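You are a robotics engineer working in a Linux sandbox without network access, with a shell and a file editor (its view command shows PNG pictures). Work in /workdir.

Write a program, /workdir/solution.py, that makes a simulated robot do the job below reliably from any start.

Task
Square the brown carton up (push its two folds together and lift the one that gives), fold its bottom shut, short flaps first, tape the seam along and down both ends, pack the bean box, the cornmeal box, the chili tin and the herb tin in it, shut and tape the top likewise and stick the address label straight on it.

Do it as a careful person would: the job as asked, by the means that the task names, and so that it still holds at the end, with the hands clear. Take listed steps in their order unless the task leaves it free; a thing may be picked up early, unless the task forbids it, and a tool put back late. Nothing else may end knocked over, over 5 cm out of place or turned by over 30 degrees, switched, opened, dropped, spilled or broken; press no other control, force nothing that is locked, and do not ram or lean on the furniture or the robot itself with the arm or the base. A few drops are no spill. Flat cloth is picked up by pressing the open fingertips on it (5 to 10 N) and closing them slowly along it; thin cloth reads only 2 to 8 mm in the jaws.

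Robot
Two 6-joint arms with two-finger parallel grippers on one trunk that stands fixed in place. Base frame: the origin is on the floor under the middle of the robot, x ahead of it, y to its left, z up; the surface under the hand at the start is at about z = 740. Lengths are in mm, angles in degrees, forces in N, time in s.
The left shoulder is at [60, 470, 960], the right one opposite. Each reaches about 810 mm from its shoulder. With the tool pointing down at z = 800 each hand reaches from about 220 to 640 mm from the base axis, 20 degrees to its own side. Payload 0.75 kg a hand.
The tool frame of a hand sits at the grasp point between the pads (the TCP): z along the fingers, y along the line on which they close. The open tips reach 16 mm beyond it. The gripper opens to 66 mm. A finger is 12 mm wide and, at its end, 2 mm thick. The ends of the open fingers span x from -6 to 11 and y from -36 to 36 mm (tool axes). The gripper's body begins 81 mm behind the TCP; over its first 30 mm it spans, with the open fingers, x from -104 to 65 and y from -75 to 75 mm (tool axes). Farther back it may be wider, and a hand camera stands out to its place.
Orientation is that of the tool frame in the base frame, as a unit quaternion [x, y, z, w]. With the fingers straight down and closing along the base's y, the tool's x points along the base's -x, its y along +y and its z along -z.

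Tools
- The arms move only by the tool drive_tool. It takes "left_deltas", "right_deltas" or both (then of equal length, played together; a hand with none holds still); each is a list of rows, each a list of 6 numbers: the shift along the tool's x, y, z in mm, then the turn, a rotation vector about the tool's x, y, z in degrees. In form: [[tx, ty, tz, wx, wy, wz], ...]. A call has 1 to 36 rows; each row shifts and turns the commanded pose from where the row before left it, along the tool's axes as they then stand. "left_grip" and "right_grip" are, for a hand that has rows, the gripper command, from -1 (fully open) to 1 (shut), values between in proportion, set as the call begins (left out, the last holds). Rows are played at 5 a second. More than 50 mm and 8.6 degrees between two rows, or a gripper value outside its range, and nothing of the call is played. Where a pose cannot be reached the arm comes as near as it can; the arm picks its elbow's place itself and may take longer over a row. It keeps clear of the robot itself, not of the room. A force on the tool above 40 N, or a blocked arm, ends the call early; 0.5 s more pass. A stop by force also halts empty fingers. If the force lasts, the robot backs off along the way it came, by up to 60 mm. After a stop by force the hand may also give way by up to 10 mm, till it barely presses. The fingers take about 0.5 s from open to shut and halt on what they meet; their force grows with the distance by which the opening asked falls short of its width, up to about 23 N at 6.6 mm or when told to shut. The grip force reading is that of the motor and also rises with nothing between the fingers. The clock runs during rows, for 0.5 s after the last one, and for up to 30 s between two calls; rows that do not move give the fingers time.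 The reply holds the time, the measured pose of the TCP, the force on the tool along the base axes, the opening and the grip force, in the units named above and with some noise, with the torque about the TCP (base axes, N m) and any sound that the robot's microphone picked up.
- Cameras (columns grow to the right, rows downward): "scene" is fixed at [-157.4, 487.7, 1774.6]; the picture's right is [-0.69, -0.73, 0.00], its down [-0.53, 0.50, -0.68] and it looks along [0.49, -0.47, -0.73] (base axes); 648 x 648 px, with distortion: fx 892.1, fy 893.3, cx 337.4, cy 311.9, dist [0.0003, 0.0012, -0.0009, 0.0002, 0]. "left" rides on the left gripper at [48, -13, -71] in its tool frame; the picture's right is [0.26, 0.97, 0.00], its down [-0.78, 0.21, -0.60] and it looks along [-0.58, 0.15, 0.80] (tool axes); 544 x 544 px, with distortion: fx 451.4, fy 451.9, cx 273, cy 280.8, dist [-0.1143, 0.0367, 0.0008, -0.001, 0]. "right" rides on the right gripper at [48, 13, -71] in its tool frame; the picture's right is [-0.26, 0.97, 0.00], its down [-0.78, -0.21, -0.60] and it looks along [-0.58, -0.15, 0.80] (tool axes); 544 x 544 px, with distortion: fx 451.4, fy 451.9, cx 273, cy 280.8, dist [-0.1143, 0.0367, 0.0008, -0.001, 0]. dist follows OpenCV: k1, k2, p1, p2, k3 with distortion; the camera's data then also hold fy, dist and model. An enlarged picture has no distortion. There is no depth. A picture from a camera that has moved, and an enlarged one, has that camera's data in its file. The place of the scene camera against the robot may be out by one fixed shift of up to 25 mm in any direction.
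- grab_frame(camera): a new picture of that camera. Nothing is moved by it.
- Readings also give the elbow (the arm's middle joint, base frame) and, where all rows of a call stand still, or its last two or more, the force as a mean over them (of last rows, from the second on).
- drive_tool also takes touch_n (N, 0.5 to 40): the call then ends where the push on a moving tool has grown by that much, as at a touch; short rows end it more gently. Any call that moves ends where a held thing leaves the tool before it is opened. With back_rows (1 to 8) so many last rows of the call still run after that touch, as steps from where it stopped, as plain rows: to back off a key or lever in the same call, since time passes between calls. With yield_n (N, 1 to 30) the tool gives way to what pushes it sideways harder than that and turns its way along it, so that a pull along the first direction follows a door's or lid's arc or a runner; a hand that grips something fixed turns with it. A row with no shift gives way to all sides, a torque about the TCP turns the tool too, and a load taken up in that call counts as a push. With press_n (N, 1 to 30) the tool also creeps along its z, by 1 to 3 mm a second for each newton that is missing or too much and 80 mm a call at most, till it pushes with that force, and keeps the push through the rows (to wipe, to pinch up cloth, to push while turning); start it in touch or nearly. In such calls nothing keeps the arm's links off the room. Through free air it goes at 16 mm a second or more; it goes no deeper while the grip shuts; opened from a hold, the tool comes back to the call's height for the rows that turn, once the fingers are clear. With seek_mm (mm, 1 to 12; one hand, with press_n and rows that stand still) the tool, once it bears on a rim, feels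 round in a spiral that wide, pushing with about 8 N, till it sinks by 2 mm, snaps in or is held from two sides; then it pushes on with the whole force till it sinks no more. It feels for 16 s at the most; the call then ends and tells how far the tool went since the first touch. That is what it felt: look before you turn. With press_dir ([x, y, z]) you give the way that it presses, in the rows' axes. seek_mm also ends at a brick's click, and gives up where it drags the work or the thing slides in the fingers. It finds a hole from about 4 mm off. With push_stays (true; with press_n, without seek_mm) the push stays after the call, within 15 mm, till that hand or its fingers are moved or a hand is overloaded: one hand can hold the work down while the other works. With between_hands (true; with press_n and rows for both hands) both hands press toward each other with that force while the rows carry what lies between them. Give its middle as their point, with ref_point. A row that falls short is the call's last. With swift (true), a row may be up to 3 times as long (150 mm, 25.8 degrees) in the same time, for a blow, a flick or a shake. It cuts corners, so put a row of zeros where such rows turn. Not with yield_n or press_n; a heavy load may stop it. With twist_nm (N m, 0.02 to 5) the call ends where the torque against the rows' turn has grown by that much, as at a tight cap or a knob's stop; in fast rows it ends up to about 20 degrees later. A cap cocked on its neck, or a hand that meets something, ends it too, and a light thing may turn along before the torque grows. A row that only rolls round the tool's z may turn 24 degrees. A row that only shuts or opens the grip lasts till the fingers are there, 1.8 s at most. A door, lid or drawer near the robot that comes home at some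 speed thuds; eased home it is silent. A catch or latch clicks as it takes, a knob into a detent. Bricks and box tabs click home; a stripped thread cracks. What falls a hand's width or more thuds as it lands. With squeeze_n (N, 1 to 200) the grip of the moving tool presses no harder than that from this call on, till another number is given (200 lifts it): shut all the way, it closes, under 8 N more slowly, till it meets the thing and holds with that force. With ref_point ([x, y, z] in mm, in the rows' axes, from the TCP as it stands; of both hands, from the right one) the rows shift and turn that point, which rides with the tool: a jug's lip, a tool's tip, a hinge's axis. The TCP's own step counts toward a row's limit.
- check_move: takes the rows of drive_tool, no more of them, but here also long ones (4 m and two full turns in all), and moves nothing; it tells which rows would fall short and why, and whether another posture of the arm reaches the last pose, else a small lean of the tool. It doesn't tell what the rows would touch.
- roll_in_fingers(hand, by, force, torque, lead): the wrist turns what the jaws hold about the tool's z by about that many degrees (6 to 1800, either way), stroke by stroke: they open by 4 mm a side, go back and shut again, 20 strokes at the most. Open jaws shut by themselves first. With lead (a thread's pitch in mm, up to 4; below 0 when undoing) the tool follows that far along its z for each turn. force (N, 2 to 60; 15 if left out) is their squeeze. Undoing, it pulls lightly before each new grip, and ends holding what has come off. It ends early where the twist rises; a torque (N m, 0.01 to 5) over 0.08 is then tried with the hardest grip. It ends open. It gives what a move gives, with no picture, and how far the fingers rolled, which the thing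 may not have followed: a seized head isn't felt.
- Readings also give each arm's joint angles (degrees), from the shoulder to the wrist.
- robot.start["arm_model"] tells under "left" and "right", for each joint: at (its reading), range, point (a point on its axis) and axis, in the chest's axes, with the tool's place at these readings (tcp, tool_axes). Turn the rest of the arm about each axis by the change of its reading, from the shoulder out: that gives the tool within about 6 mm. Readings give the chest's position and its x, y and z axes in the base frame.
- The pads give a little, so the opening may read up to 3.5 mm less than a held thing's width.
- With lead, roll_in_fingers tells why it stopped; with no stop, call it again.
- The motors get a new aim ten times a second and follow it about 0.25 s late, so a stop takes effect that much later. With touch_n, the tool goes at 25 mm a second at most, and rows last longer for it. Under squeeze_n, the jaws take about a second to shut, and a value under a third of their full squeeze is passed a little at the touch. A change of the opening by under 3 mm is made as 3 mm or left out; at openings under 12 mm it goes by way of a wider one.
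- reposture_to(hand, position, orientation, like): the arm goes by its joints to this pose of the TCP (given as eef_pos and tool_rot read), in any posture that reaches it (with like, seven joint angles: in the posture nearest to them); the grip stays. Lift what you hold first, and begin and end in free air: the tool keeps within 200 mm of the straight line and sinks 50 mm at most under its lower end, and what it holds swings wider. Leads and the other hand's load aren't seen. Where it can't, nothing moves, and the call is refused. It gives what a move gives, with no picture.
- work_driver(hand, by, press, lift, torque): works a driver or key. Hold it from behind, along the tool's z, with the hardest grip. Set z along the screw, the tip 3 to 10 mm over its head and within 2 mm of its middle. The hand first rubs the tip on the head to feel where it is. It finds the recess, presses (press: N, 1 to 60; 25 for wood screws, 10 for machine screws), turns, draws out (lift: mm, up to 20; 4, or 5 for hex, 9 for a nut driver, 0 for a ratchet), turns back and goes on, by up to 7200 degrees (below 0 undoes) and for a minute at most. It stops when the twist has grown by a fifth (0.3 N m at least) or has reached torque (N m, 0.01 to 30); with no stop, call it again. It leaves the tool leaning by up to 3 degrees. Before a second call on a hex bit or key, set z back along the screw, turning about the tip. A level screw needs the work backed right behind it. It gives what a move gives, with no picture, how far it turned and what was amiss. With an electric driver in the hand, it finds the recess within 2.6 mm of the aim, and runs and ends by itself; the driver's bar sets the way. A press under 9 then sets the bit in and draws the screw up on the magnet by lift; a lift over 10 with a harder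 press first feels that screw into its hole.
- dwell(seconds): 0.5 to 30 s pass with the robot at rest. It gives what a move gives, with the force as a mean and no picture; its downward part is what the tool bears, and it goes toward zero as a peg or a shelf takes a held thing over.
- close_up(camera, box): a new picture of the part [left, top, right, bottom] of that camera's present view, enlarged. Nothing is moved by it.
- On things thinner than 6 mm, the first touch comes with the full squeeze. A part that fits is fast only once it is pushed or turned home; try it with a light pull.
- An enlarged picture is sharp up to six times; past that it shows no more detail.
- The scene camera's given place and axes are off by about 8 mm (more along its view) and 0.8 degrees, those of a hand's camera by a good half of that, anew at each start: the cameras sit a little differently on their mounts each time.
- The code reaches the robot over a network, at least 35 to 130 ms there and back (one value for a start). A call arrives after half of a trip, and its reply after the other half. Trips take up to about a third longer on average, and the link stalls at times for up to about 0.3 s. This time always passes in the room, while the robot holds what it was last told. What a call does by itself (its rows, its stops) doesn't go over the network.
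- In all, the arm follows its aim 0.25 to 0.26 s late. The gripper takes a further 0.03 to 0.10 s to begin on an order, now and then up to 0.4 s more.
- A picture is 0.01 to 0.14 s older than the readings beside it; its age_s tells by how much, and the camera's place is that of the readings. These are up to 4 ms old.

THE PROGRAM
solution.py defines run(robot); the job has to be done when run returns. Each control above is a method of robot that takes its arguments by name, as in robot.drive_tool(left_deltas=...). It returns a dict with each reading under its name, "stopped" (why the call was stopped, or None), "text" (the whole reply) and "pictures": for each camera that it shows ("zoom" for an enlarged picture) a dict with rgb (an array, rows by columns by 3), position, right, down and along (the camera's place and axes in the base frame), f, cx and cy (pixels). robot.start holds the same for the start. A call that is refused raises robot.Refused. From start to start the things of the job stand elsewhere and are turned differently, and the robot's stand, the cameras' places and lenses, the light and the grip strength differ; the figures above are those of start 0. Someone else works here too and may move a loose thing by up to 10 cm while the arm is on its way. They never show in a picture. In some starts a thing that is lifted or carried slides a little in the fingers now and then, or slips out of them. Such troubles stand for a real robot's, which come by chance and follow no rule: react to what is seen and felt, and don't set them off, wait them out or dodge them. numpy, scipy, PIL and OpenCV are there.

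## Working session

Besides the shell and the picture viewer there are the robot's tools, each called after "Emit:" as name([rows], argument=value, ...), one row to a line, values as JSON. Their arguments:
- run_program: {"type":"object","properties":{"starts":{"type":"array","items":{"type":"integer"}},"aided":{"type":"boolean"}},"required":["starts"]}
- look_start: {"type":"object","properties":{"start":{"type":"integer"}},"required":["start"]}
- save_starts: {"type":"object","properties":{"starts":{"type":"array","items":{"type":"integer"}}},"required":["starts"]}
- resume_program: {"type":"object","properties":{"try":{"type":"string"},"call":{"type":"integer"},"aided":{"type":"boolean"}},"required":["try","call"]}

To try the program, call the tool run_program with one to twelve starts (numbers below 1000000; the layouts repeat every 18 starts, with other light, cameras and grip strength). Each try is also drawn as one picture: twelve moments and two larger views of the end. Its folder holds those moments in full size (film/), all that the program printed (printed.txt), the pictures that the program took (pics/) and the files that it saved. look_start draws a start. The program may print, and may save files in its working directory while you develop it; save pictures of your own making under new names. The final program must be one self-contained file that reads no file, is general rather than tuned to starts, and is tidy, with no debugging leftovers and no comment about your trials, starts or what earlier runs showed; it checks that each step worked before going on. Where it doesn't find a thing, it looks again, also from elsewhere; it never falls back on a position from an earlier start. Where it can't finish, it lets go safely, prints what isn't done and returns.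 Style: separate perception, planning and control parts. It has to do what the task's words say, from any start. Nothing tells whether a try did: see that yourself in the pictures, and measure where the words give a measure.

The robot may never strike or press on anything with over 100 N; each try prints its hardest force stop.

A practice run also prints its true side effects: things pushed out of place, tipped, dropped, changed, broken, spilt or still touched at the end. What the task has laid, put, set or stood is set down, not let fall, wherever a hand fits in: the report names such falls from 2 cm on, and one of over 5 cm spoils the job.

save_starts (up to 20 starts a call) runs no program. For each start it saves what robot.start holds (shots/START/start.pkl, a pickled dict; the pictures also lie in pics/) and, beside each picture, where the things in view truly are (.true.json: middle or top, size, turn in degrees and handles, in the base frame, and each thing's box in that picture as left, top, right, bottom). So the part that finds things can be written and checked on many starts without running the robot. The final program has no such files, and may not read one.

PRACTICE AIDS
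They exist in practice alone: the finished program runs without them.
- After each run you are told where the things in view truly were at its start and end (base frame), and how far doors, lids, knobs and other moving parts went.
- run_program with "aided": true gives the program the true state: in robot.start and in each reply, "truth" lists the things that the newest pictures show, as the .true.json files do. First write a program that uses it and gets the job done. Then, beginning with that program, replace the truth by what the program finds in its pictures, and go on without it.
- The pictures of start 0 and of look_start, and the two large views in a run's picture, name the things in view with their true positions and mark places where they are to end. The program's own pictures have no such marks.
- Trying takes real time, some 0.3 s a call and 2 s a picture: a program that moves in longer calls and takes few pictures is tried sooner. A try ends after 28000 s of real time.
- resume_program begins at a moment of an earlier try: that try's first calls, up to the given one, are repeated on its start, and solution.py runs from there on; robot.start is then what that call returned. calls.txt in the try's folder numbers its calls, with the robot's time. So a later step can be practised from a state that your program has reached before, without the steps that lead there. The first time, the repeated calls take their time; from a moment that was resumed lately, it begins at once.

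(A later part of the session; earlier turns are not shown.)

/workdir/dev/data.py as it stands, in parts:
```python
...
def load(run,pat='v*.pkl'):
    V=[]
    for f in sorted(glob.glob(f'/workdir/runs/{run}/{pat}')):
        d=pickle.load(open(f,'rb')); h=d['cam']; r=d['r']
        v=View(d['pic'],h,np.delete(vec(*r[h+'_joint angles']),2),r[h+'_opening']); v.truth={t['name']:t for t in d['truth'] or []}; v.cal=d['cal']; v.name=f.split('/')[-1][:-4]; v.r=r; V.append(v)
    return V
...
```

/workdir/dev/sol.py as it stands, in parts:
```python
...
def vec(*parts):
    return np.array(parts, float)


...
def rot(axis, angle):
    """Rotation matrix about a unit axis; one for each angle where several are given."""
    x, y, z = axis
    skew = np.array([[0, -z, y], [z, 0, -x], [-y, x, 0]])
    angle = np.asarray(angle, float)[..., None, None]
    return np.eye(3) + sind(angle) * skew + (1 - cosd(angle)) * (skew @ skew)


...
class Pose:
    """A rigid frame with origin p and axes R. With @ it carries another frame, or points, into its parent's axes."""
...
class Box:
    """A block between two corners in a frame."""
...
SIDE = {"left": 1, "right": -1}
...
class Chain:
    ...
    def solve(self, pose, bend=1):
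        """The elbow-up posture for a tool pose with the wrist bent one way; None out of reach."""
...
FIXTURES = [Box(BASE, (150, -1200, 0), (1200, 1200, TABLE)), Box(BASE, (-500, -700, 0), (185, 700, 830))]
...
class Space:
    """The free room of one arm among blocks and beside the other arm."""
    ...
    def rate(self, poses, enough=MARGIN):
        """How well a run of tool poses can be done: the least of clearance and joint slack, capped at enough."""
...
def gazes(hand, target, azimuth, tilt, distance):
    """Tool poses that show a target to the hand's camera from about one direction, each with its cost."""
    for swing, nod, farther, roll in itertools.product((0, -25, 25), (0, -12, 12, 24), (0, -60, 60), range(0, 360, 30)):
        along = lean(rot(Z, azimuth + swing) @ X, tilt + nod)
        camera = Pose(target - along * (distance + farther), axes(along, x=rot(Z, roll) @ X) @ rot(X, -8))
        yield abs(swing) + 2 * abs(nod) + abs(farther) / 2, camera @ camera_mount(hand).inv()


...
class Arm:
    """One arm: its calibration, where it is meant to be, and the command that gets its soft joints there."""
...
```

```bash
cd /workdir; cat dev/steps.py; sed -n 60,170p dev/dv.py; for r in 039 044 045; do echo "=== $r"; cat runs/${r}_start11/exp_used.txt; done
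```

```text
from dv import *
def frame(g):
    """carton frame from truth: origin at the rim's middle, x along the seam (near +x)"""
    t=g.fresh
    for u,v,o in(('brown carton','brown carton back wall',90),('brown carton left wall','brown carton right wall',0)):
        if u in t and v in t:
            P=[np.array(t[u]['centre']),np.array(t[v]['centre'])]
            c=(P[0]+P[1])/2; y=wrap(t['brown carton']['yaw'] if 'brown carton' in t else np.degrees(np.arctan2(*(P[0]-P[1])[1::-1]))+o,180)
            return level(c[0],c[1],c[2]+50.5,y)
    f=t['brown carton']; y=wrap(f['yaw'],180); F=level(*f['centre'],y)
    w=[np.array(t[k]['centre']) for k in t if k.endswith('wall')][0]; s=np.sign((F.inv()@w)[1])
    return F@Pose((0,s*76.5,50.5))
def short_at(C,end,a,dz=0,t0=46,side=1):
    d=-end*C.R[:,0]; hinge=C@vec(end*110.5,0,-3.5)
    e=Z*cosd(a)+d*sind(a); n=Z*sind(a)-d*cosd(a)
    f=-d if end>0 else rot(Z,np.interp(a,[50,90],[-15,0]))@-d
    if a<=62: return back(hinge+76*e+2*n+Z*dz,f,t0,25,side*end)
    return back(hinge+51*e+3*n+Z*dz,f,np.interp(a,[62,90,120],[t0,30,5]),0,side*end)
def long_at(C,sd,a,dz=0,x=0,side=1):
    d=-sd*C.R[:,1]; hinge=C@vec(x,sd*76.5,0)
    e=Z*cosd(a)+d*sind(a); n=Z*sind(a)-d*cosd(a)
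    return back(hinge+76*e+2*n+Z*dz,d,np.interp(a,[0,40,80],[85,65,55]),np.interp(a,[0,50,80],[25,25,15]),side)
def straddle(C,x,dz,az=-30,t=45,y=0):
    f=C.R@rot(Z,az)@X; R=axes(lean(f,t),x=-f); return Pose(C@vec(x,y,2+dz)-R@vec(8,0,16),R)
def gun_truth(g):
    t=g.truth['red tape gun']; log('   gun',t['centre'],t['yaw'],t['tilt'],t.get('handles'))
def roller_true(g):
    t=g.truth['red tape gun']; c=np.array(t['centre']); d=np.array(t['handles'][0])-c
    u=rot(Z,wrap(t["yaw"],180))@-X; th=np.degrees(np.arctan2(d[2],d@u))+11
    K=level(*g.truth['brown carton inside']['top'][:2],916.5,wrap(g.truth['brown carton inside']['yaw'],180))
    p=c-u*(141.5*cosd(th)-50.5*sind(th))-Z*(141.5*sind(th)+50.5*cosd(th))
    log('   TRUE roller',K.inv()@p,'theta',round(th),'yaw',round(wrap(np.degrees(np.arctan2(u[1],u[0]))-K.yaw,180)),'tilt',t['tilt'],'carton',K.p[:2])
def loaded(h,T,loads,q):
    q=near(h,T,q); W=np.zeros(6)
    for F,at in loads: W+=np.r_[F,np.cross((at-T.p)/1000,F)]
    return fk(h,q+SOFT*(jac(h,q).T@W))[0]
def side(K,s,gap,tilt,z=-85):
    'open tips on the long wall s (+1 left), tips in a line along x'
    n=K.R[:,1]*s; R=axes(-n*cosd(tilt)-K.R[:,2]*sind(tilt),x=-K.R[:,2])
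    return Pose(K@vec(0,s*(78.3+gap),z)-R@vec(2.5,0,16),R)
def side2(K,s,gap,tilt,roll,yaw=0,z=-60):
    'closed tips on the long wall s; tool leans down by tilt, roll 0 = camera down, +90 = camera toward carton +x'
    n=K.R[:,1]*s; u=K.R[:,2]; zz=rot(u,yaw*s)@(-n*cosd(tilt)-u*sind(tilt)); R=axes(zz,x=-u*cosd(roll)+rot(u,yaw*s)@K.R[:,0]*sind(roll))
    return Pose(K@vec(0,s*(78.3+gap),z)-R@vec(2.5,0,16),R)
def pull_at(hinge,d,a,dz=0,t0=46,side=1):
    'flap with hinge point, falling toward d, at angle a; hand on the d side'
    e=Z*cosd(a)+d*sind(a); n=Z*sind(a)-d*cosd(a)
    if a<=62: return back(hinge+76*e+2*n+Z*dz,-d,t0,25,side)
    return back(hinge+51*e+3*n+Z*dz,-d,np.interp(a,[62,90,120],[t0,30,12]),0,side)
                q2=near(h,g,q)
                if q2 is None or np.abs(q2-q).max()>45:
                    log('UNREACHABLE',h,i,n,g.p,q,ik(h,g)); raise RuntimeError('unreachable')
                q=q2
        for i in range(0,n,36):
            a=dict(k)
            for h,p in paths.items():
                rows=[]
                for g in p[i:i+36]:
                    q=near(h,g,s.qa[h]); s.lead[h]=np.clip(s.lead[h]+2*(q-s.qa[h]),-FRICTION,FRICTION); s.qa[h]=q; s.aim[h]=g
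                    c=fk(h,q+s.lead[h])[0]; d=s.cmd[h].inv()@c; rows.append([*map(float,d.p.round(4)),*map(float,rotvec(d.R).round(4))]); s.cmd[h]=c
                a[h+'_deltas']=rows
                if grip and h in grip: a[h+'_grip']=grip[h]
            s.r=r=s.robot.drive_tool(**a); s.note(r)
            if not s.quiet:
              for h in paths:
                m=s.pose(h)
                log(f"#{s.calls+1} {h[0]}",m.p.round(),'e',m.p-s.aim[h].p,rotvec(m.R@s.aim[h].R.T).round(),'F',s.force(h).round(),'M',r[h+'_moment'],'op',r[h+'_opening'],'q',s.q(h).astype(int))
            with open('loads.pkl','ab') as f:
                for h in paths:
                    if not r['stopped']: pickle.dump((h,s.qa[h]+s.lead[h],s.q(h),s.force(h),r[h+'_moment'],s.cmd[h],s.pose(h)),f)
            extra={x:r[x] for x in r if x not in('text','time','truth','pictures','stops so far') and not x.startswith(('stopped in','left_','right_','chest','left joints','right joints')) and r[x] is not None}
            if extra: log('   ',str(extra)[:100])
            if r['stopped'] or any('out of reach' in x for x in r) or 'press_n' in k or 'yield_n' in k:
                for h in paths: s.sync(h)
            s.done()
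            if r['stopped']: return False
        return True
    def sync(s,h):
        s.cmd[h]=s.aim[h]=s.pose(h); s.lead[h]=np.zeros(6); s.qa[h]=near(h,s.aim[h],s.q(h),-5)
    def go(s,left=None,right=None,step=30,ang=6,hold=0,**k):
        P={}
        for h,g in(('left',left),('right',right)):
            if g is not None:
                P[h]=trace(s.aim[h],g if isinstance(g,list) else [g],step,ang); P[h]+=[P[h][-1]]*hold
        return s.play(P,**k)
    def swing(s,left=None,right=None,step=38,ang=7,**k):
        P={}
        for h,g in(('left',left),('right',right)):
            if g is not None:
                q=s.qa[h]; P[h]=[]
                for t in (g if isinstance(g,list) else [g]):
                    S=[x for x in ik(h,t) if slack(x)>0 and x[4]*q[4]>0] if isinstance(t,Pose) else [t]
                    if not S: log('UNREACHABLE swing',h,t.p,ik(h,t)); raise RuntimeError('unreachable')
                    P[h]+=jpath(h,q,S[0],step,ang); q=S[0]
        return s.play(P,**k)
    def grip(s,h,v,rows=3,**k): return s.play({h:[s.aim[h]]*rows},grip={h:v},**k)
    def look(s,cam='scene',name=None,box=None):
        r=s.robot.close_up(camera=cam,box=[int(b) for b in box]) if box is not None else s.robot.grab_frame(camera=cam)
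        s.note(r); p=r['pictures']['zoom' if box is not None else cam]; s.n+=1
        name=f'v{s.n:02d}_{name or cam}'
        cv2.imwrite(name+'.png',p['rgb'][:,:,::-1]); pickle.dump(dict(pic=p,truth=r.get('truth'),r={k:v for k,v in s.r.items() if k!='pictures'},cam=cam),open(name+'.pkl','wb'))
        s.done(); return View(p)
    def peek(s,c,rad=250,name=None):
        if 'scene' not in s.mem: s.mem['scene']=View(s.robot.start['pictures']['scene']); s.mem['scene'].rgb=None
        v=s.mem['scene']; u=v.project(c); w=min(324,rad*v.K[0,0]/np.linalg.norm(c-v.pose.p)); u=np.clip(u,w,648-w)
        return s.look('scene',name,[u[0]-w,u[1]-w,u[0]+w,u[1]+w])
    def carton(s):
        t=s.truth.get('brown carton',{})
        log('   carton',t.get('centre'),t.get('yaw'),t.get('tilt'),'in',s.truth.get('brown carton inside',{}).get('top'),' '.join(f"{''.join(w[0] for w in k[13:].replace('back','k').split()[:2])}={v['now']:.0f}" for k,v in sorted(s.truth.items()) if 'now' in v))
    def gun(s):
        t=s.truth.get('red tape gun',{}); log('   gun',t.get('centre'),t.get('yaw'),t.get('tilt'),t.get('handles'),t.get('size'))
def camera_on(h):
    sg=1 if h=='right' else -1
    return Pose((48,13*sg,-71),axes((-.58,-.15*sg,.80),x=(-.26*sg,.97,0)))
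def look_at(h,target,direction,dist,xhint):
    d=unit(direction)
    return Pose(np.array(target)-d*dist,axes(d,y=xhint))@camera_on(h).inv()
def load(f):
    d=pickle.load(open(f,'rb')); v=View(d['pic']); v.truth={t['name']:t for t in d['truth'] or []}; v.r=d['r']; return v
def gunframe(g):
    t=g.truth['red tape gun']; return Pose(t['centre'],rot(Z,t['yaw'])@rot(Y,t['tilt']))@Pose((141.5,-50.5,0))
def gunpose(p,d,theta):
    """roller centre p, pull direction d (horizontal), handle raised by theta"""
    d=unit(d); gz=np.cross(Z,d); t=np.radians(theta)
    return Pose(p,axes(gz,x=-d*np.cos(t)-Z*np.sin(t)))
def tip(p,z,x): 
    R=axes(z,x=x); return Pose(np.array(p,float)-R[:,2]*16,R)
def lean(d,t): return unit(d)*np.sin(np.radians(t))-Z*np.cos(np.radians(t))
sind=lambda a:np.sin(np.radians(a)); cosd=lambda a:np.cos(np.radians(a))
def tipof(T): return T@[0,0,16]
def hook(p,d,t,half=33):
    """open hand, inner face of the outer finger faces d (horizontal), tip edge at p, tool leaning t toward d; camera side chosen by sgn"""
    d=unit(d); z=lean(d,t); y=unit(d*cosd(t)+Z*sind(t)); x=np.cross(y,z); s=1
    if x[0]>0: x,y,s=-x,-y,-1
    R=np.stack([x,y,z],1)
    return Pose(np.array(p,float)-R@vec(2.5,-s*half,16),R)
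def hooktip(T,d,half=33):
    s=1 if T.R[:,1]@d>0 else -1
    return T@vec(2.5,-s*half,16)
def settle(g,goals,n=2,gain=1.0,**k):
    """go and correct the read error"""
    off={h:np.zeros(3) for h in goals}
    g.go(**goals,**k)
    for i in range(n):
        for h in goals: off[h]+=gain*(goals[h].p-g.pose(h).p)
        g.go(**{h:goals[h].moved(off[h]) for h in goals},hold=1)
    return off

def corner(p,d,t):
    """closed hand, side edge toward d, camera side toward d; tip corner at p"""
    d=unit(d); R=axes(lean(d,t),x=d); return Pose(np.array(p,float)-R@vec(8,0,16),R)
def cornertip(T): return T@vec(8,0,16)
def flat(p,d,t):
    """closed hand, flat face toward d, camera away from the robot... tip middle at p"""
    return hook(p,d,t,0)
def mid(T): return T@vec(2.5,0,16)
def back(p,f,t,u=0,side=1):
    """closed hand pointing toward horizontal f with lean t; the point u up the lower finger's back lies at p. side: +1 camera to the right of f"""
    f=unit(f); z=lean(f,t); R=axes(z,x=side*np.cross(f,Z)); dn=-f*cosd(t)-Z*sind(t)
    return Pose(np.array(p,float)-R@vec(2.5,0,16-u)-dn*(.293*u+(2 if u else 0)),R)
=== 039
from steps import *
def run(robot):
    g=Rig(robot,('037_start11',88)); c=vec(390,-110,880)
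    def ang():
        g.peek(c,300); g.carton()
    ang(); C=frame(g); log(C.p,C.yaw)
    at=lambda a,dz=0: short_at(C,-1,a,dz,42)
    g.go(right=g.aim['right'].moved(Z*70)); g.swing(right=[at(0,80).turned(Y,-25),at(0,30)])
    g.go(right=[at(0,0)]+[at(a,np.interp(a,[0,30,60],[-8,-6,-2])) for a in np.linspace(0,138,24)],step=10,hold=12); ang()
    g.go(right=[at(125),at(110),at(110,130)]); ang(); C=frame(g)
    for h,sd,side in(('right',-1,-1),('left',1,1)):
        at=lambda a,dz=0: long_at(C,sd,a,dz,0,side)
        g.swing(**{h:at(0,45)}); ang()
        g.go(**{h:at(0,0)},step=10)
        for a0,a1 in((0,15),(15,45),(45,85)):
            g.go(**{h:[at(a,np.interp(a,[0,30,60],[-10,-8,-4])) for a in np.linspace(a0,a1,6)]},hold=1); ang()
        g.go(**{h:[at(70),at(55),at(40),at(40,40),at(40,80).moved(Y*sd*120)]}); ang(); C=frame(g)
=== 044
from steps import *
def run(robot):
    g=Rig(robot,('043_start11',157)); c=vec(390,-110,880)
    def ang(r=300):
        g.peek(c,r); g.carton()
    C=g.mem['C']
    g.go(left=straddle(C,-65,-26,y=6),step=8,hold=2); ang()
    H=Pose((-187.7,33.3,-12.6),axes((.327,.02,-.945),x=(-.94,.05,-.33))); g.mem['H']=H
    d=-C.R[:,0]
    g.swing(right=gunpose(vec(470,-330,900),d,85)@H)
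    g.go(right=[gunpose(C@vec(150,-130,-30),d,90)@H,gunpose(C@vec(150,0,-45),d,95)@H],hold=2); ang(); gun_truth(g); g.look('right'); g.look('left')
    log(g.pose('right')@H.inv()@vec(-141.5,50.5,0),g.pose('right')@H.inv()@vec(-230,32.6,0))
=== 045
from steps import *
def run(robot):
    g=Rig(robot,('044_start11',160)); c=vec(430,-110,920)
    def ang(r=260):
        g.peek(c,r); g.carton(); gun_truth(g); log('   pred',g.pose('right')@H.inv()@vec(-141.5,50.5,0),'roller',C.inv()@(g.pose('right')@H.inv()).p)
    C=g.mem['C']; H=g.mem['H']; d=-C.R[:,0]
    G=lambda x,y,z,t: gunpose(C@vec(x,y,z+16),d,t)@H
    g.go(right=[G(140,-130,-30,86),G(142,0,-50,86)],hold=2); ang(); g.look('right'); g.look('left')
    for x in (134,128,122,118):
        g.go(right=G(x,0,-50,88),step=4,hold=2)
    ang()
    log(g.truth.keys())
```

View /workdir/start0/pics/000_scene.png

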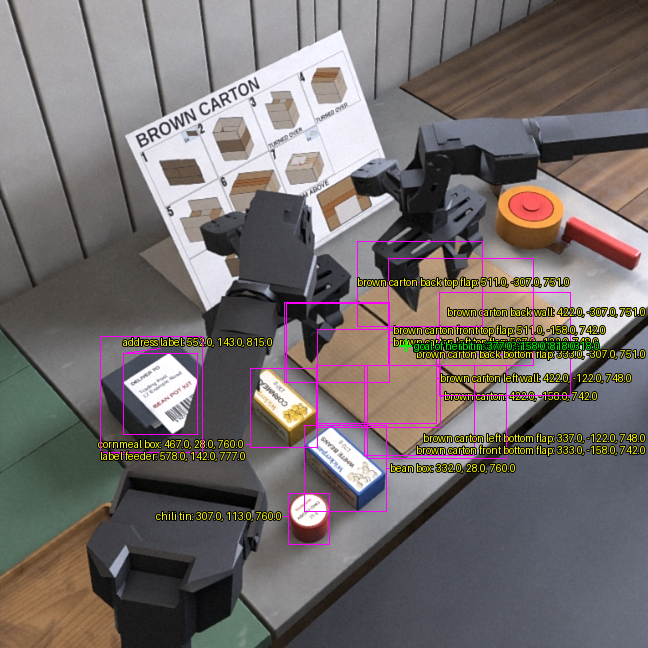

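```bash
cd /workdir; ls runs/0{20,23,26,32}_start11 | head -70 | tr '\n' ' '; for r in 020 023 026 032; do echo "=== $r"; cut -c1-170 runs/${r}_start11/log.txt | tail -22; done; tail -5 runs/072_start5/printed.txt | cut -c1-400
```

```text
runs/020_start11: calls.txt film film.png hist.pkl loads.pkl log.txt pics printed.txt solution.py v01_scene.pkl v01_scene.png v02_scene.pkl v02_scene.png v03_scene.pkl v03_scene.png v04_scene.pkl v04_scene.png v05_scene.pkl v05_scene.png v06_scene.pkl v06_scene.png v07_scene.pkl v07_scene.png  runs/023_start11: calls.txt film film.png hist.pkl loads.pkl log.txt pics printed.txt solution.py v01_scene.pkl v01_scene.png v02_scene.pkl v02_scene.png v03_scene.pkl v03_scene.png v04_scene.pkl v04_scene.png  runs/026_start11: calls.txt film film.png hist.pkl loads.pkl log.txt pics printed.txt solution.py v01_scene.pkl v01_scene.png v02_scene.pkl v02_scene.png v03_scene.pkl v03_scene.png v04_scene.pkl v04_scene.png v05_scene.pkl v05_scene.png v06_scene.pkl v06_scene.png v07_scene.pkl v07_scene.png v08_scene.pkl v08_scene.png === 020
#8 l [375. -16. 763.] e [ 1.3 -1.   0.6] [-0. -0. -0.] F [ 0. -0.  1.] M [-0.04, -0.01, -0.02] op 66.1 q [54 51 66 11 49 47]
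#8 r [ 374. -349.  775.] e [-2.2 -1.3 -0.7] [-0.  0.  0.] F [-4. -1.  1.] M [-0.01, 0.02, 0.08] op 66.1 q [ 12  20 126  27  33 -10]
#9 l [374. -15. 762.] e [ 1.  -0.3 -1.4] [ 0. -0.  0.] F [ 3. -4.  1.] M [0.07, 0.02, -0.02] op 65.8 q [54 51 67 11 49 47]
#9 r [ 375. -348.  776.] e [-2.  -1.  -1.1] [-0.  0.  0.] F [-3. -1.  0.] M [-0.02, -0.03, 0.02] op 66.1 q [ 12  20 126  27  33 -10]
#10 l [376. -24. 764.] e [3.2 2.6 1.2] [0. 0. 0.] F [-4.  8.  3.] M [0.04, -0.04, 0.0] op 66.1 q [54 53 62 11 52 48]
#10 r [ 376. -340.  775.] e [-1.2 -4.8 -1.5] [-0.  0. -0.] F [-3. -3.  1.] M [-0.02, 0.0, -0.01] op 66.1 q [ 14  20 125  26  33  -8]
#11 l [380. -26. 764.] e [ 6.4 10.9  0.5] [1. 0. 0.] F [-7. 15.  7.] M [0.3, 0.07, 0.0] op 66.1 q [54 54 60 10 54 49]
#11 r [ 378. -340.  775.] e [  1.2 -15.4  -1.6] [-1.  1. -1.] F [ -5. -11.   5.] M [-0.34, -0.01, -0.03] op 66.1 q [ 14  21 125  26  33  -6]
#12 r [ 378. -339.  793.] e [  1.  -16.3  -4.1] [-1.  1. -1.] F [ 0. -9. -3.] M [-0.15, -0.04, -0.02] op 66.1 q [ 14  18 125  23  36  -3]
   ANG 2.0 [375.0, -107.0, 747.0] 3 [377.6   2.4   2.6] [ 374.2 -367.4   27.1]
#14 l [383. -26. 763.] e [14.9 18.3  0.1] [2. 0. 1.] F [-8. 21.  9.] M [0.43, 0.06, 0.01] op 66.1 q [54 55 58  9 55 51]
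#14 r [ 382. -338.  793.] e [  5.1 -26.7  -4.1] [-1.  1. -2.] F [ -3. -16.   2.] M [-0.33, 0.0, -0.03] op 66.1 q [ 14  18 124  22  35  -1]
   ANG 8.9 [378.0, -108.0, 742.0] 0 [379.5   2.1   2.4] [ 378.  -366.7   27.3]
#16 l [384. -27. 763.] e [18.5 23.8 -0.4] [3. 1. 1.] F [-10.  26.  13.] M [0.63, 0.11, -0.02] op 66.1 q [54 56 56  8 57 51]
#16 r [ 384. -339.  792.] e [  7.3 -35.3  -5. ] [-2.  1. -3.] F [ -3. -21.   3.] M [-0.47, 0.06, 0.02] op 66.1 q [ 14  18 123  22  35   0]
   ANG 8.6 [379.0, -108.0, 742.0] 0 [381.1   1.8   2.3] [ 379.8 -367.    26.6]
#18 l [387. -28. 763.] e [22.4 28.1 -0.7] [3. 1. 2.] F [-11.  30.  15.] M [0.8, 0.1, -0.04] op 66.1 q [54 57 55  8 58 52]
#18 r [ 387. -339.  791.] e [  9.9 -42.7  -5.7] [-2.  1. -3.] F [ -3. -25.   3.] M [-0.59, 0.06, 0.03] op 66.1 q [ 14  19 123  21  35   1]
   ANG 8.5 [381.0, -109.0, 742.0] 0 [383.4   1.3   2.3] [ 382.2 -367.5   26.1]
#20 l [388. -28. 762.] e [25.  31.9 -0.9] [4. 1. 2.] F [-12.  33.  17.] M [0.88, 0.16, -0.05] op 66.1 q [54 57 53  7 59 52]
#20 r [ 389. -339.  790.] e [ 11.9 -48.5  -6.4] [-2.  1. -4.] F [ -3. -29.   4.] M [-0.62, 0.16, 0.11] op 66.1 q [ 15  19 123  20  35   2]
   ANG 8.4 [383.0, -109.0, 742.0] 0 [384.6   1.3   2.3] [ 383.8 -367.8   25.5]
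=== 023
#3 r [ 357. -353.  766.] e [-0.9  1.4  7.7] [ 1.  0. -0.] F [-9. -7. 35.] M [-1.24, 0.58, -0.07] op 65.5 q [ 11  20 131  33  29 -17]
736.9676619898469 741.1252812528126
#4 l [357.  18. 754.] e [4.4 1.2 2. ] [ 1. -1.  0.] F [-2.  3.  1.] M [-0.01, -0.06, 0.01] op 0.0 q [50 43 90 33 29 23]
#4 r [ 353. -345.  772.] e [-4.3  3.2 -3.1] [1. 1. 0.] F [-1. -0. -2.] M [-0.02, -0.05, -0.01] op 66.1 q [ 13  19 130  30  31 -13]
#5 l [353.  16. 753.] e [ 5.2 -0.1  2.5] [ 0. -1.  0.] F [ 1. -0.  1.] M [-0.07, -0.05, -0.01] op 0.0 q [51 43 90 34 29 23]
#5 r [ 360. -348.  777.] e [-1.5  3.8 -1.2] [1. 0. 0.] F [-0.  0. -3.] M [0.01, -0.08, -0.01] op 66.1 q [ 12  18 129  29  32 -12]
#6 l [353.  17. 752.] e [ 5.3 -0.3  1.9] [ 0. -1.  0.] F [ 2. -2.  5.] M [0.03, 0.06, -0.05] op 0.0 q [51 43 90 35 28 22]
#6 r [ 359. -348.  776.] e [-0.3  4.5 -0.6] [ 1.  0. -0.] F [ 2. -0. -0.] M [0.01, 0.06, -0.02] op 66.1 q [ 12  18 130  31  31 -14]
#7 l [354.  14. 751.] e [7.2 5.6 1.6] [ 1. -0.  0.] F [-6. 12.  9.] M [0.09, 0.0, -0.03] op 0.0 q [51 43 89 32 30 25]
#7 r [ 362. -339.  777.] e [2.6 0.5 0.5] [ 1. -0. -1.] F [-3. -4.  1.] M [-0.06, 0.03, 0.01] op 66.1 q [ 14  18 129  30  31 -11]
#8 l [356.  13. 752.] e [21.8 18.4 -6.8] [ 2. -0.  2.] F [ 1. 11.  2.] M [0.2, 0.18, -0.13] op 0.0 q [51 43 89 33 29 24]
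#8 r [ 362. -339.  777.] e [  5.8 -10.2  -1.7] [ 0. -0. -2.] F [  2. -12.  -2.] M [-0.26, 0.06, -0.09] op 66.1 q [ 14  18 129  30  31 -12]
   ANG 2.0 [374.0, -104.0, 742.0] 0 [353.4   5.9   0.2] [ 359.7 -366.3   11.3]
#10 l [352.  10. 752.] e [ 33.6  38.4 -22.3] [4. 1. 3.] F [ 1. 20. -2.] M [0.41, 0.04, -0.11] op 0.0 q [51 43 89 33 29 23]
#10 r [ 361. -339.  797.] e [  9.6 -29.6  -4.2] [-1. -0. -4.] F [  0. -23.  -0.] M [-0.6, -0.03, -0.09] op 66.1 q [ 14  15 129  28  34  -8]
   ANG 9.9 [371.0, -107.0, 742.0] 0 [349.3   3.    0.2] [ 358.2 -366.    31.8]
#12 l [349.  10. 752.] e [ 7.   6.6 -4.2] [ 1. -0.  0.] F [ 2. -0.  3.] M [0.05, 0.01, -0.07] op 0.0 q [52 43 89 34 29 23]
#12 r [ 358. -298.  876.] e [ 2.3 -6.7 -1.5] [ 0.  0. -0.] F [ 0. -5. -1.] M [-0.14, -0.05, -0.01] op 66.1 q [ 21   5 123  20  48   8]
   ANG 44.6 [368.0, -109.0, 742.0] 0 [346.3   2.4   0.2] [ 355.8 -325.9  110.5]
#14 l [349.  10. 752.] e [ 5.7  7.2 -5.5] [1. 0. 0.] F [ 2. -0.  2.] M [0.06, 0.02, -0.06] op 0.0 q [52 43 89 34 29 23]
#14 r [ 355. -228.  916.] e [ 0.5 -3.   0.2] [ 0.  0. -0.] F [-3. -4.  0.] M [-0.04, -0.03, 0.02] op 66.1 q [ 32   5 113  16  54  22]
   ANG 76.5 [367.0, -110.0, 743.0] 0 [346.2   2.7   0.3] [ 352.7 -255.6  150. ]
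=== 026
#28 r [ 373. -147.  871.] e [10.6 -0.1 24.8] [ 2. -2. -0.] F [ -7. -12.  25.] M [0.58, 0.34, 0.28] op 64.4 q [47 25 91 -2 63 48]
   ANG 135.0 [388.0, -179.0, 742.0] 0 [ 370.8 -180.7  114.5]
#30 r [ 361. -239.  912.] e [-1.5  4.7  1.1] [ 1. -0.  0.] F [2. 3. 3.] M [0.09, 0.08, 0.02] op 66.1 q [ 38  11 104  -2  65  39]
   ANG 102.9 [379.0, -199.0, 742.0] 0 [ 358.8 -273.1  156.3]
#32 r [ 362. -244.  936.] e [-0.8  0.  -1.1] [0. 0. 0.] F [-0.  0. -2.] M [0.01, 0.0, -0.03] op 66.1 q [ 38   9 102  -3  71  39]
   ANG 89.4 [379.0, -199.0, 742.0] 0 [ 359.2 -277.9  181.5]
#34 r [ 363. -244.  938.] e [0.2 0.4 0.3] [0. 0. 0.] F [ 0.  0. -2.] M [0.03, -0.05, -0.02] op 66.1 q [ 38   9 102  -2  71  39]
   ANG 89.4 [379.0, -199.0, 742.0] 0 [ 360.3 -277.4  182.8]
#36 r [ 363. -269.  915.] e [0.3 2.9 5.3] [ 1. -0.  0.] F [-3.  0. 12.] M [0.38, 0.2, 0.08] op 65.8 q [ 35   8 108  -2  65  36]
   ANG 90.4 [379.0, -199.0, 742.0] 0 [ 360.4 -302.4  159.6]
#38 r [ 379. -132.  870.] e [16.7 -2.8 59. ] [ 4. -3. -1.] F [5. 4. 2.] M [0.07, 0.04, -0.06] op 66.1 q [47 26 89 -2 61 49]
    {'stopped': 'stopped in row 26 (right hand): the force on the tool passed its limit at 41 N (the rea
   ANG 135.0 [392.0, -166.0, 742.0] 0 [ 377.2 -164.7  112.8]
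#40 r [ 379. -131.  870.] e [ 16.5  99.8 -37.5] [ 4. -4. -1.] F [0. 0. 4.] M [0.1, 0.08, 0.05] op 65.8 q [48 26 89 -3 61 50]
    {'stopped': 'stopped in row 7 (right hand): the force on the tool passed its limit at 44 N (the read
   ANG 135.0 [392.0, -165.0, 742.0] 0 [ 377.1 -164.3  113.1]
#42 r [ 361. -220.  925.] e [-2.8  1.1 -3.4] [ 0.  0. -0.] F [ 4.  4. -1.] M [0.05, 0.01, -0.08] op 66.1 q [ 41  12 100  -2  69  42]
#43 r [ 361. -232.  932.] e [-1.1 -0.7 -2.9] [ 0.  0. -0.] F [ 3.  3. -0.] M [0.0, -0.01, -0.01] op 66.1 q [ 39  11 100  -2  71  40]
   ANG 92.3 [386.0, -174.0, 742.0] 0 [ 358.8 -265.8  177. ]
=== 032
#36 r [ 224. -307.  835.] e [2.2 0.8 1.9] [ 0. -1.  0.] F [0. 0. 3.] M [-0.06, -0.05, -0.04] op 66.1 q [ 82   2 159 -77  46 154]
   carton [379.0, -199.0, 742.0] -92.0 0 in None kb=0 kt=0 kw=91 fb=0 lb=0 lt=-0 lw=89 rb=-0 rt=-0 rw=89
#38 r [ 250. -306.  825.] e [-19.4   2.4  10.4] [ 0. -1.  0.] F [-1. -2.  1.] M [-0.07, -0.04, -0.03] op 66.1 q [ 74   5 157 -87  43 157]
    {'right hand out of reach, approached as far as the arm can': "row 4 (row 4: the arm would meet the 
   carton [379.0, -199.0, 742.0] -92.0 0 in None kb=0 kt=0 kw=91 fb=0 lb=0 lt=-0 lw=89 rb=-0 rt=-0 rw=89
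#40 r [ 251. -305.  826.] e [0.9 1.1 0.4] [ 1. -0. -0.] F [-1. -1.  2.] M [-0.08, -0.02, -0.1] op 2.4 q [ 73   5 157 -88  43 157]
   carton [379.0, -184.0, 742.0] -92.0 0 in None kb=0 kt=0 kw=89 fb=0 lb=0 lt=-0 lw=91 rb=-2 rt=-0 rw=91
#42 r [ 251. -304.  845.] e [ 0.8  1.3 -0.8] [ 1.  0. -0.] F [-0. -1. -4.] M [0.06, 0.06, 0.03] op 2.4 q [ 73   0 157 -81  43 147]
   carton [378.0, -185.0, 751.0] -91.0 5 in None kb=0 kt=0 kw=94 fb=0 lb=0 lt=-0 lw=86 rb=-1 rt=-0 rw=86
#44 r [ 235. -225.  947.] e [ 0.3 -0.8 -3.3] [ 0.  0. -0.] F [-3. -3. -2.] M [0.04, -0.09, 0.03] op 2.4 q [ 66  -6 121 -19  67 103]
   carton [347.0, -153.0, 807.0] -113.0 27 in [345.0, -143.0, 895.0] kb=0 kt=0 kw=96 fb=0 lb=0 lt=-0 lw=84 rb=0 rt=-0 rw=84
#46 r [ 258. -167. 1009.] e [ 1.7 -0.4 -4.7] [ 0.  0. -0.] F [-2. -3. -1.] M [-0.07, -0.02, 0.02] op 2.4 q [ 52   0 101   8  76 105]
   carton [347.0, -97.0, 850.0] -138.0 54 in [375.0, -120.0, 931.0] kb=0 kt=0 kw=96 fb=0 ft=1 lb=0 lt=-0 lw=84 rb=-2 rt=-0 rw=84
#48 r [ 281. -138. 1006.] e [ 0.9 -0.7 -5.8] [-0.  1. -1.] F [ 3.  2. -0.] M [-0.08, 0.17, 0.03] op 2.4 q [ 41  -8 121  47  44 103]
   carton [384.0, -37.0, 873.0] -172.0 90 in [397.0, -112.0, 917.0] kb=0 kt=0 kw=95 fb=0 ft=1 lb=0 lt=-0 lw=85 rb=-4 rt=-0 rw=85
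#50 r [ 280. -137.  992.] e [ 0.4 -0.  -0.9] [ 1.  0. -0.] F [-1. -2.  8.] M [-0.37, 0.12, 0.09] op 2.4 q [ 41  -7 123  51  42  98]
   carton [385.0, -34.0, 866.0] -172.0 90 in [396.0, -109.0, 911.0] kb=0 kt=0 kw=95 fb=0 ft=2 lb=0 lt=-0 lw=85 rb=-1 rt=-0 rw=85
#52 r [ 280. -139.  988.] e [ 0.1 -1.6 -5.7] [-0.  0. -0.] F [-0. -0.  1.] M [0.05, -0.01, 0.0] op 66.1 q [ 41  -7 123  50  42  99]
   carton [385.0, -34.0, 866.0] -172.0 90 in [396.0, -109.0, 911.0] kb=0 kt=0 kw=95 fb=0 ft=2 lb=0 lt=-0 lw=85 rb=-1 rt=-0 rw=85
#54 r [ 279. -173. 1022.] e [-0.  -0.5 -6.9] [ 0.  1. -0.] F [-0.  0. -2.] M [0.03, -0.03, -0.02] op 66.1 q [ 35 -13 123  47  51 101]
   carton [385.0, -34.0, 866.0] -172.0 90 in [396.0, -109.0, 911.0] kb=0 kt=0 kw=95 fb=0 ft=2 lb=0 lt=-0 lw=85 rb=-1 rt=-0 rw=85
```

```bash
cd /workdir; ls /tmp/cal*.pkl; ./py - <<'E'
import pickle,json
d=pickle.load(open('runs/072_start5/v001_left.pkl','rb')) if False else None
import glob
f=sorted(glob.glob('runs/072_start5/v*.pkl'))
print(len(f),f[:3])
T={}
for x in f:
    d=pickle.load(open(x,'rb'))
    for t in d['truth'] or []: T[t['name']]=t
for k,t in T.items(): print(k,{a:b for a,b in t.items() if a not in('name','box','boxes','pictures')})
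E
```

```text
/tmp/cal11.pkl
/tmp/cal12.pkl
/tmp/cal13.pkl
/tmp/cal5.pkl
/tmp/cal7.pkl
/tmp/cal9.pkl
27 ['runs/072_start5/v001_left.pkl', 'runs/072_start5/v002_left.pkl', 'runs/072_start5/v003_left.pkl']
brown carton {'centre': [422.0, -258.0, 742.0], 'size': [220.0, 101.0, 4.0], 'yaw': -90.0, 'tilt': 0, 'foot_top_z': [740.0, 743.0]}
bean box {'centre': [341.0, -88.0, 760.0], 'size': [105.0, 50.0, 40.0], 'yaw': 34.0, 'tilt': 0, 'foot_top_z': [740.0, 780.0]}
brown carton inside {'top': [377.0, -258.0, 818.0], 'size': [208.0, 138.0], 'yaw': -90.0}
cornmeal box {'centre': [589.0, -109.0, 760.0], 'size': [105.0, 50.0, 40.0], 'yaw': -98.0, 'tilt': 0, 'foot_top_z': [740.0, 780.0]}
chili tin {'centre': [325.0, 66.0, 760.0], 'size': [50.0, 50.0, 40.0], 'yaw': -14.0, 'tilt': 0, 'foot_top_z': [740.0, 780.0]}
herb tin {'centre': [412.0, 49.0, 760.0], 'size': [50.0, 50.0, 40.0], 'yaw': -84.0, 'tilt': 0, 'foot_top_z': [740.0, 780.0]}
address label {'centre': [552.0, 43.0, 815.0], 'size': [76.0, 114.0, 0.0], 'yaw': -90.0, 'tilt': 0, 'foot_top_z': [814.0, 816.0]}
red tape gun {'centre': [441.0, -645.0, 769.0], 'size': [307.0, 125.0, 58.0], 'yaw': 5.0, 'tilt': 0, 'foot_top_z': [740.0, 798.0], 'handles': [[349.0, -671.0, 769.0]]}
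brown carton back bottom flap {'centre': [333.0, -407.0, 751.0], 'handles': [[303.0, -443.0, 751.0]], 'moves': 'turns', 'axis': [0.0, -1.0, 0.0], 'pivot': [371.0, -407.0, 751.0], 'now': 0.0, 'shut_open': [90.0, 0.0]}
brown carton back wall {'centre': [422.0, -407.0, 751.0], 'moves': 'turns', 'axis': [-1.0, 0.0, 0.0], 'pivot': [422.0, -517.0, 749.0], 'now': 178.0, 'shut_open': [90.0, 0.0]}
wooden tray {'centre': [397.0, 290.0, 752.0], 'size': [210.0, 210.0, 25.0], 'yaw': -90.0, 'tilt': 0, 'foot_top_z': [740.0, 765.0]}
brown carton back top flap {'centre': [511.0, -407.0, 751.0], 'handles': [[541.0, -407.0, 751.0]], 'moves': 'turns', 'axis': [0.0, 1.0, 0.0], 'pivot': [473.0, -407.0, 751.0], 'now': 0.0, 'shut_open': [90.0, 0.0]}
brown carton front bottom flap {'centre': [333.0, -258.0, 742.0], 'handles': [[303.0, -222.0, 742.0]], 'moves': 'turns', 'axis': [0.0, 1.0, 0.0], 'pivot': [371.0, -258.0, 742.0], 'now': 0.0, 'shut_open': [90.0, 0.0]}
label feeder {'centre': [578.0, 42.0, 777.0], 'size': [120.0, 118.0, 75.0], 'yaw': -90.0, 'tilt': 0, 'foot_top_z': [740.0, 815.0]}
brown carton left bottom flap {'centre': [337.0, -222.0, 748.0], 'handles': [[307.0, -246.0, 749.0]], 'moves': 'turns', 'axis': [0.0, -1.0, 0.03], 'pivot': [375.0, -222.0, 748.0], 'now': 0.0, 'shut_open': [90.0, 0.0]}
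brown carton left wall {'centre': [422.0, -222.0, 748.0], 'moves': 'turns', 'axis': [-1.0, 0.0, 0.0], 'pivot': [422.0, -297.0, 749.0], 'now': 2.0, 'shut_open': [90.0, 0.0]}
brown carton left top flap {'centre': [507.0, -222.0, 748.0], 'handles': [[537.0, -222.0, 748.0]], 'moves': 'turns', 'axis': [0.0, 1.0, -0.03], 'pivot': [469.0, -222.0, 748.0], 'now': 0.0, 'shut_open': [90.0, 0.0]}
brown carton front top flap {'centre': [511.0, -258.0, 742.0], 'handles': [[541.0, -258.0, 742.0]], 'moves': 'turns', 'axis': [0.0, -1.0, 0.0], 'pivot': [473.0, -258.0, 742.0], 'now': 0.0, 'shut_open': [90.0, 0.0]}
brown carton right bottom flap {'centre': [337.0, -443.0, 744.0], 'handles': [[307.0, -419.0, 744.0]], 'moves': 'turns', 'axis': [0.0, 1.0, -0.03], 'pivot': [375.0, -443.0, 744.0], 'now': -0.0, 'shut_open': [90.0, 0.0]}
```

```bash
cd /workdir; ./py - <<'E'
from h import *
UNKNOWN=[Box(O,(150,-1200,0),(1200,1200,835)),FIXTURES[1],Box(Pose((570,0,740),rot(Y,12)),(0,-900,0),(300,900,340))]
for h,pts in (('right',[(400,-680),(330,-400)]),('left',[(450,380)])):
  a=Arm(h); sp=Space(a,UNKNOWN)
  for x,y in pts:
    c=sorted(gazes(h,vec(x,y,750),-SIDE[h]*0,10,400),key=lambda t:t[0])
    out=[(k,a.chain.solve(T).round()) for k,T in c if sp.rate([T])>20][:4]
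    print(h,x,y,out)
E
cat runs/072_start5/printed.txt | tail; cat runs/072_start5/calls.txt | tail -4; grep -n "press_n" dev/*.py runs/*/exp_used.txt | cut -c1-220 | head
```

```text
right 400 -680 [(0.0, array([-51.,   9.,  84.,  26., 104.,  24.])), (0.0, array([-44.,  14.,  75.,  14., 112.,   1.])), (0.0, array([-37.,  15.,  73.,   2., 113., -23.])), (0.0, array([-30.,  11.,  78., -10., 107., -47.]))]
right 330 -400 [(0.0, array([-11., -33., 125.,  30.,  85.,  59.])), (0.0, array([ -5., -23., 116.,  24.,  94.,  38.])), (0.0, array([  4., -16., 109.,  15., 101.,  18.])), (0.0, array([ 14., -12., 105.,   4., 105.,  -1.]))]
left 450 380 [(0.0, array([ 33.,   1.,  95., -29.,  93., -69.])), (0.0, array([ 27.,   8.,  84., -20., 104., -48.])), (0.0, array([ 20.,  12.,  77.,  -9., 110., -25.])), (0.0, array([ 12.,  12.,  77.,   4., 110.,  -2.]))]
58 109.9 s grab_frame
59 113.7 s drive_tool
60 113.8 s grab_frame
61 117.8 s drive_tool
dev/dv.py:83:            if r['stopped'] or any('out of reach' in x for x in r) or 'press_n' in k or 'yield_n' in k:
```

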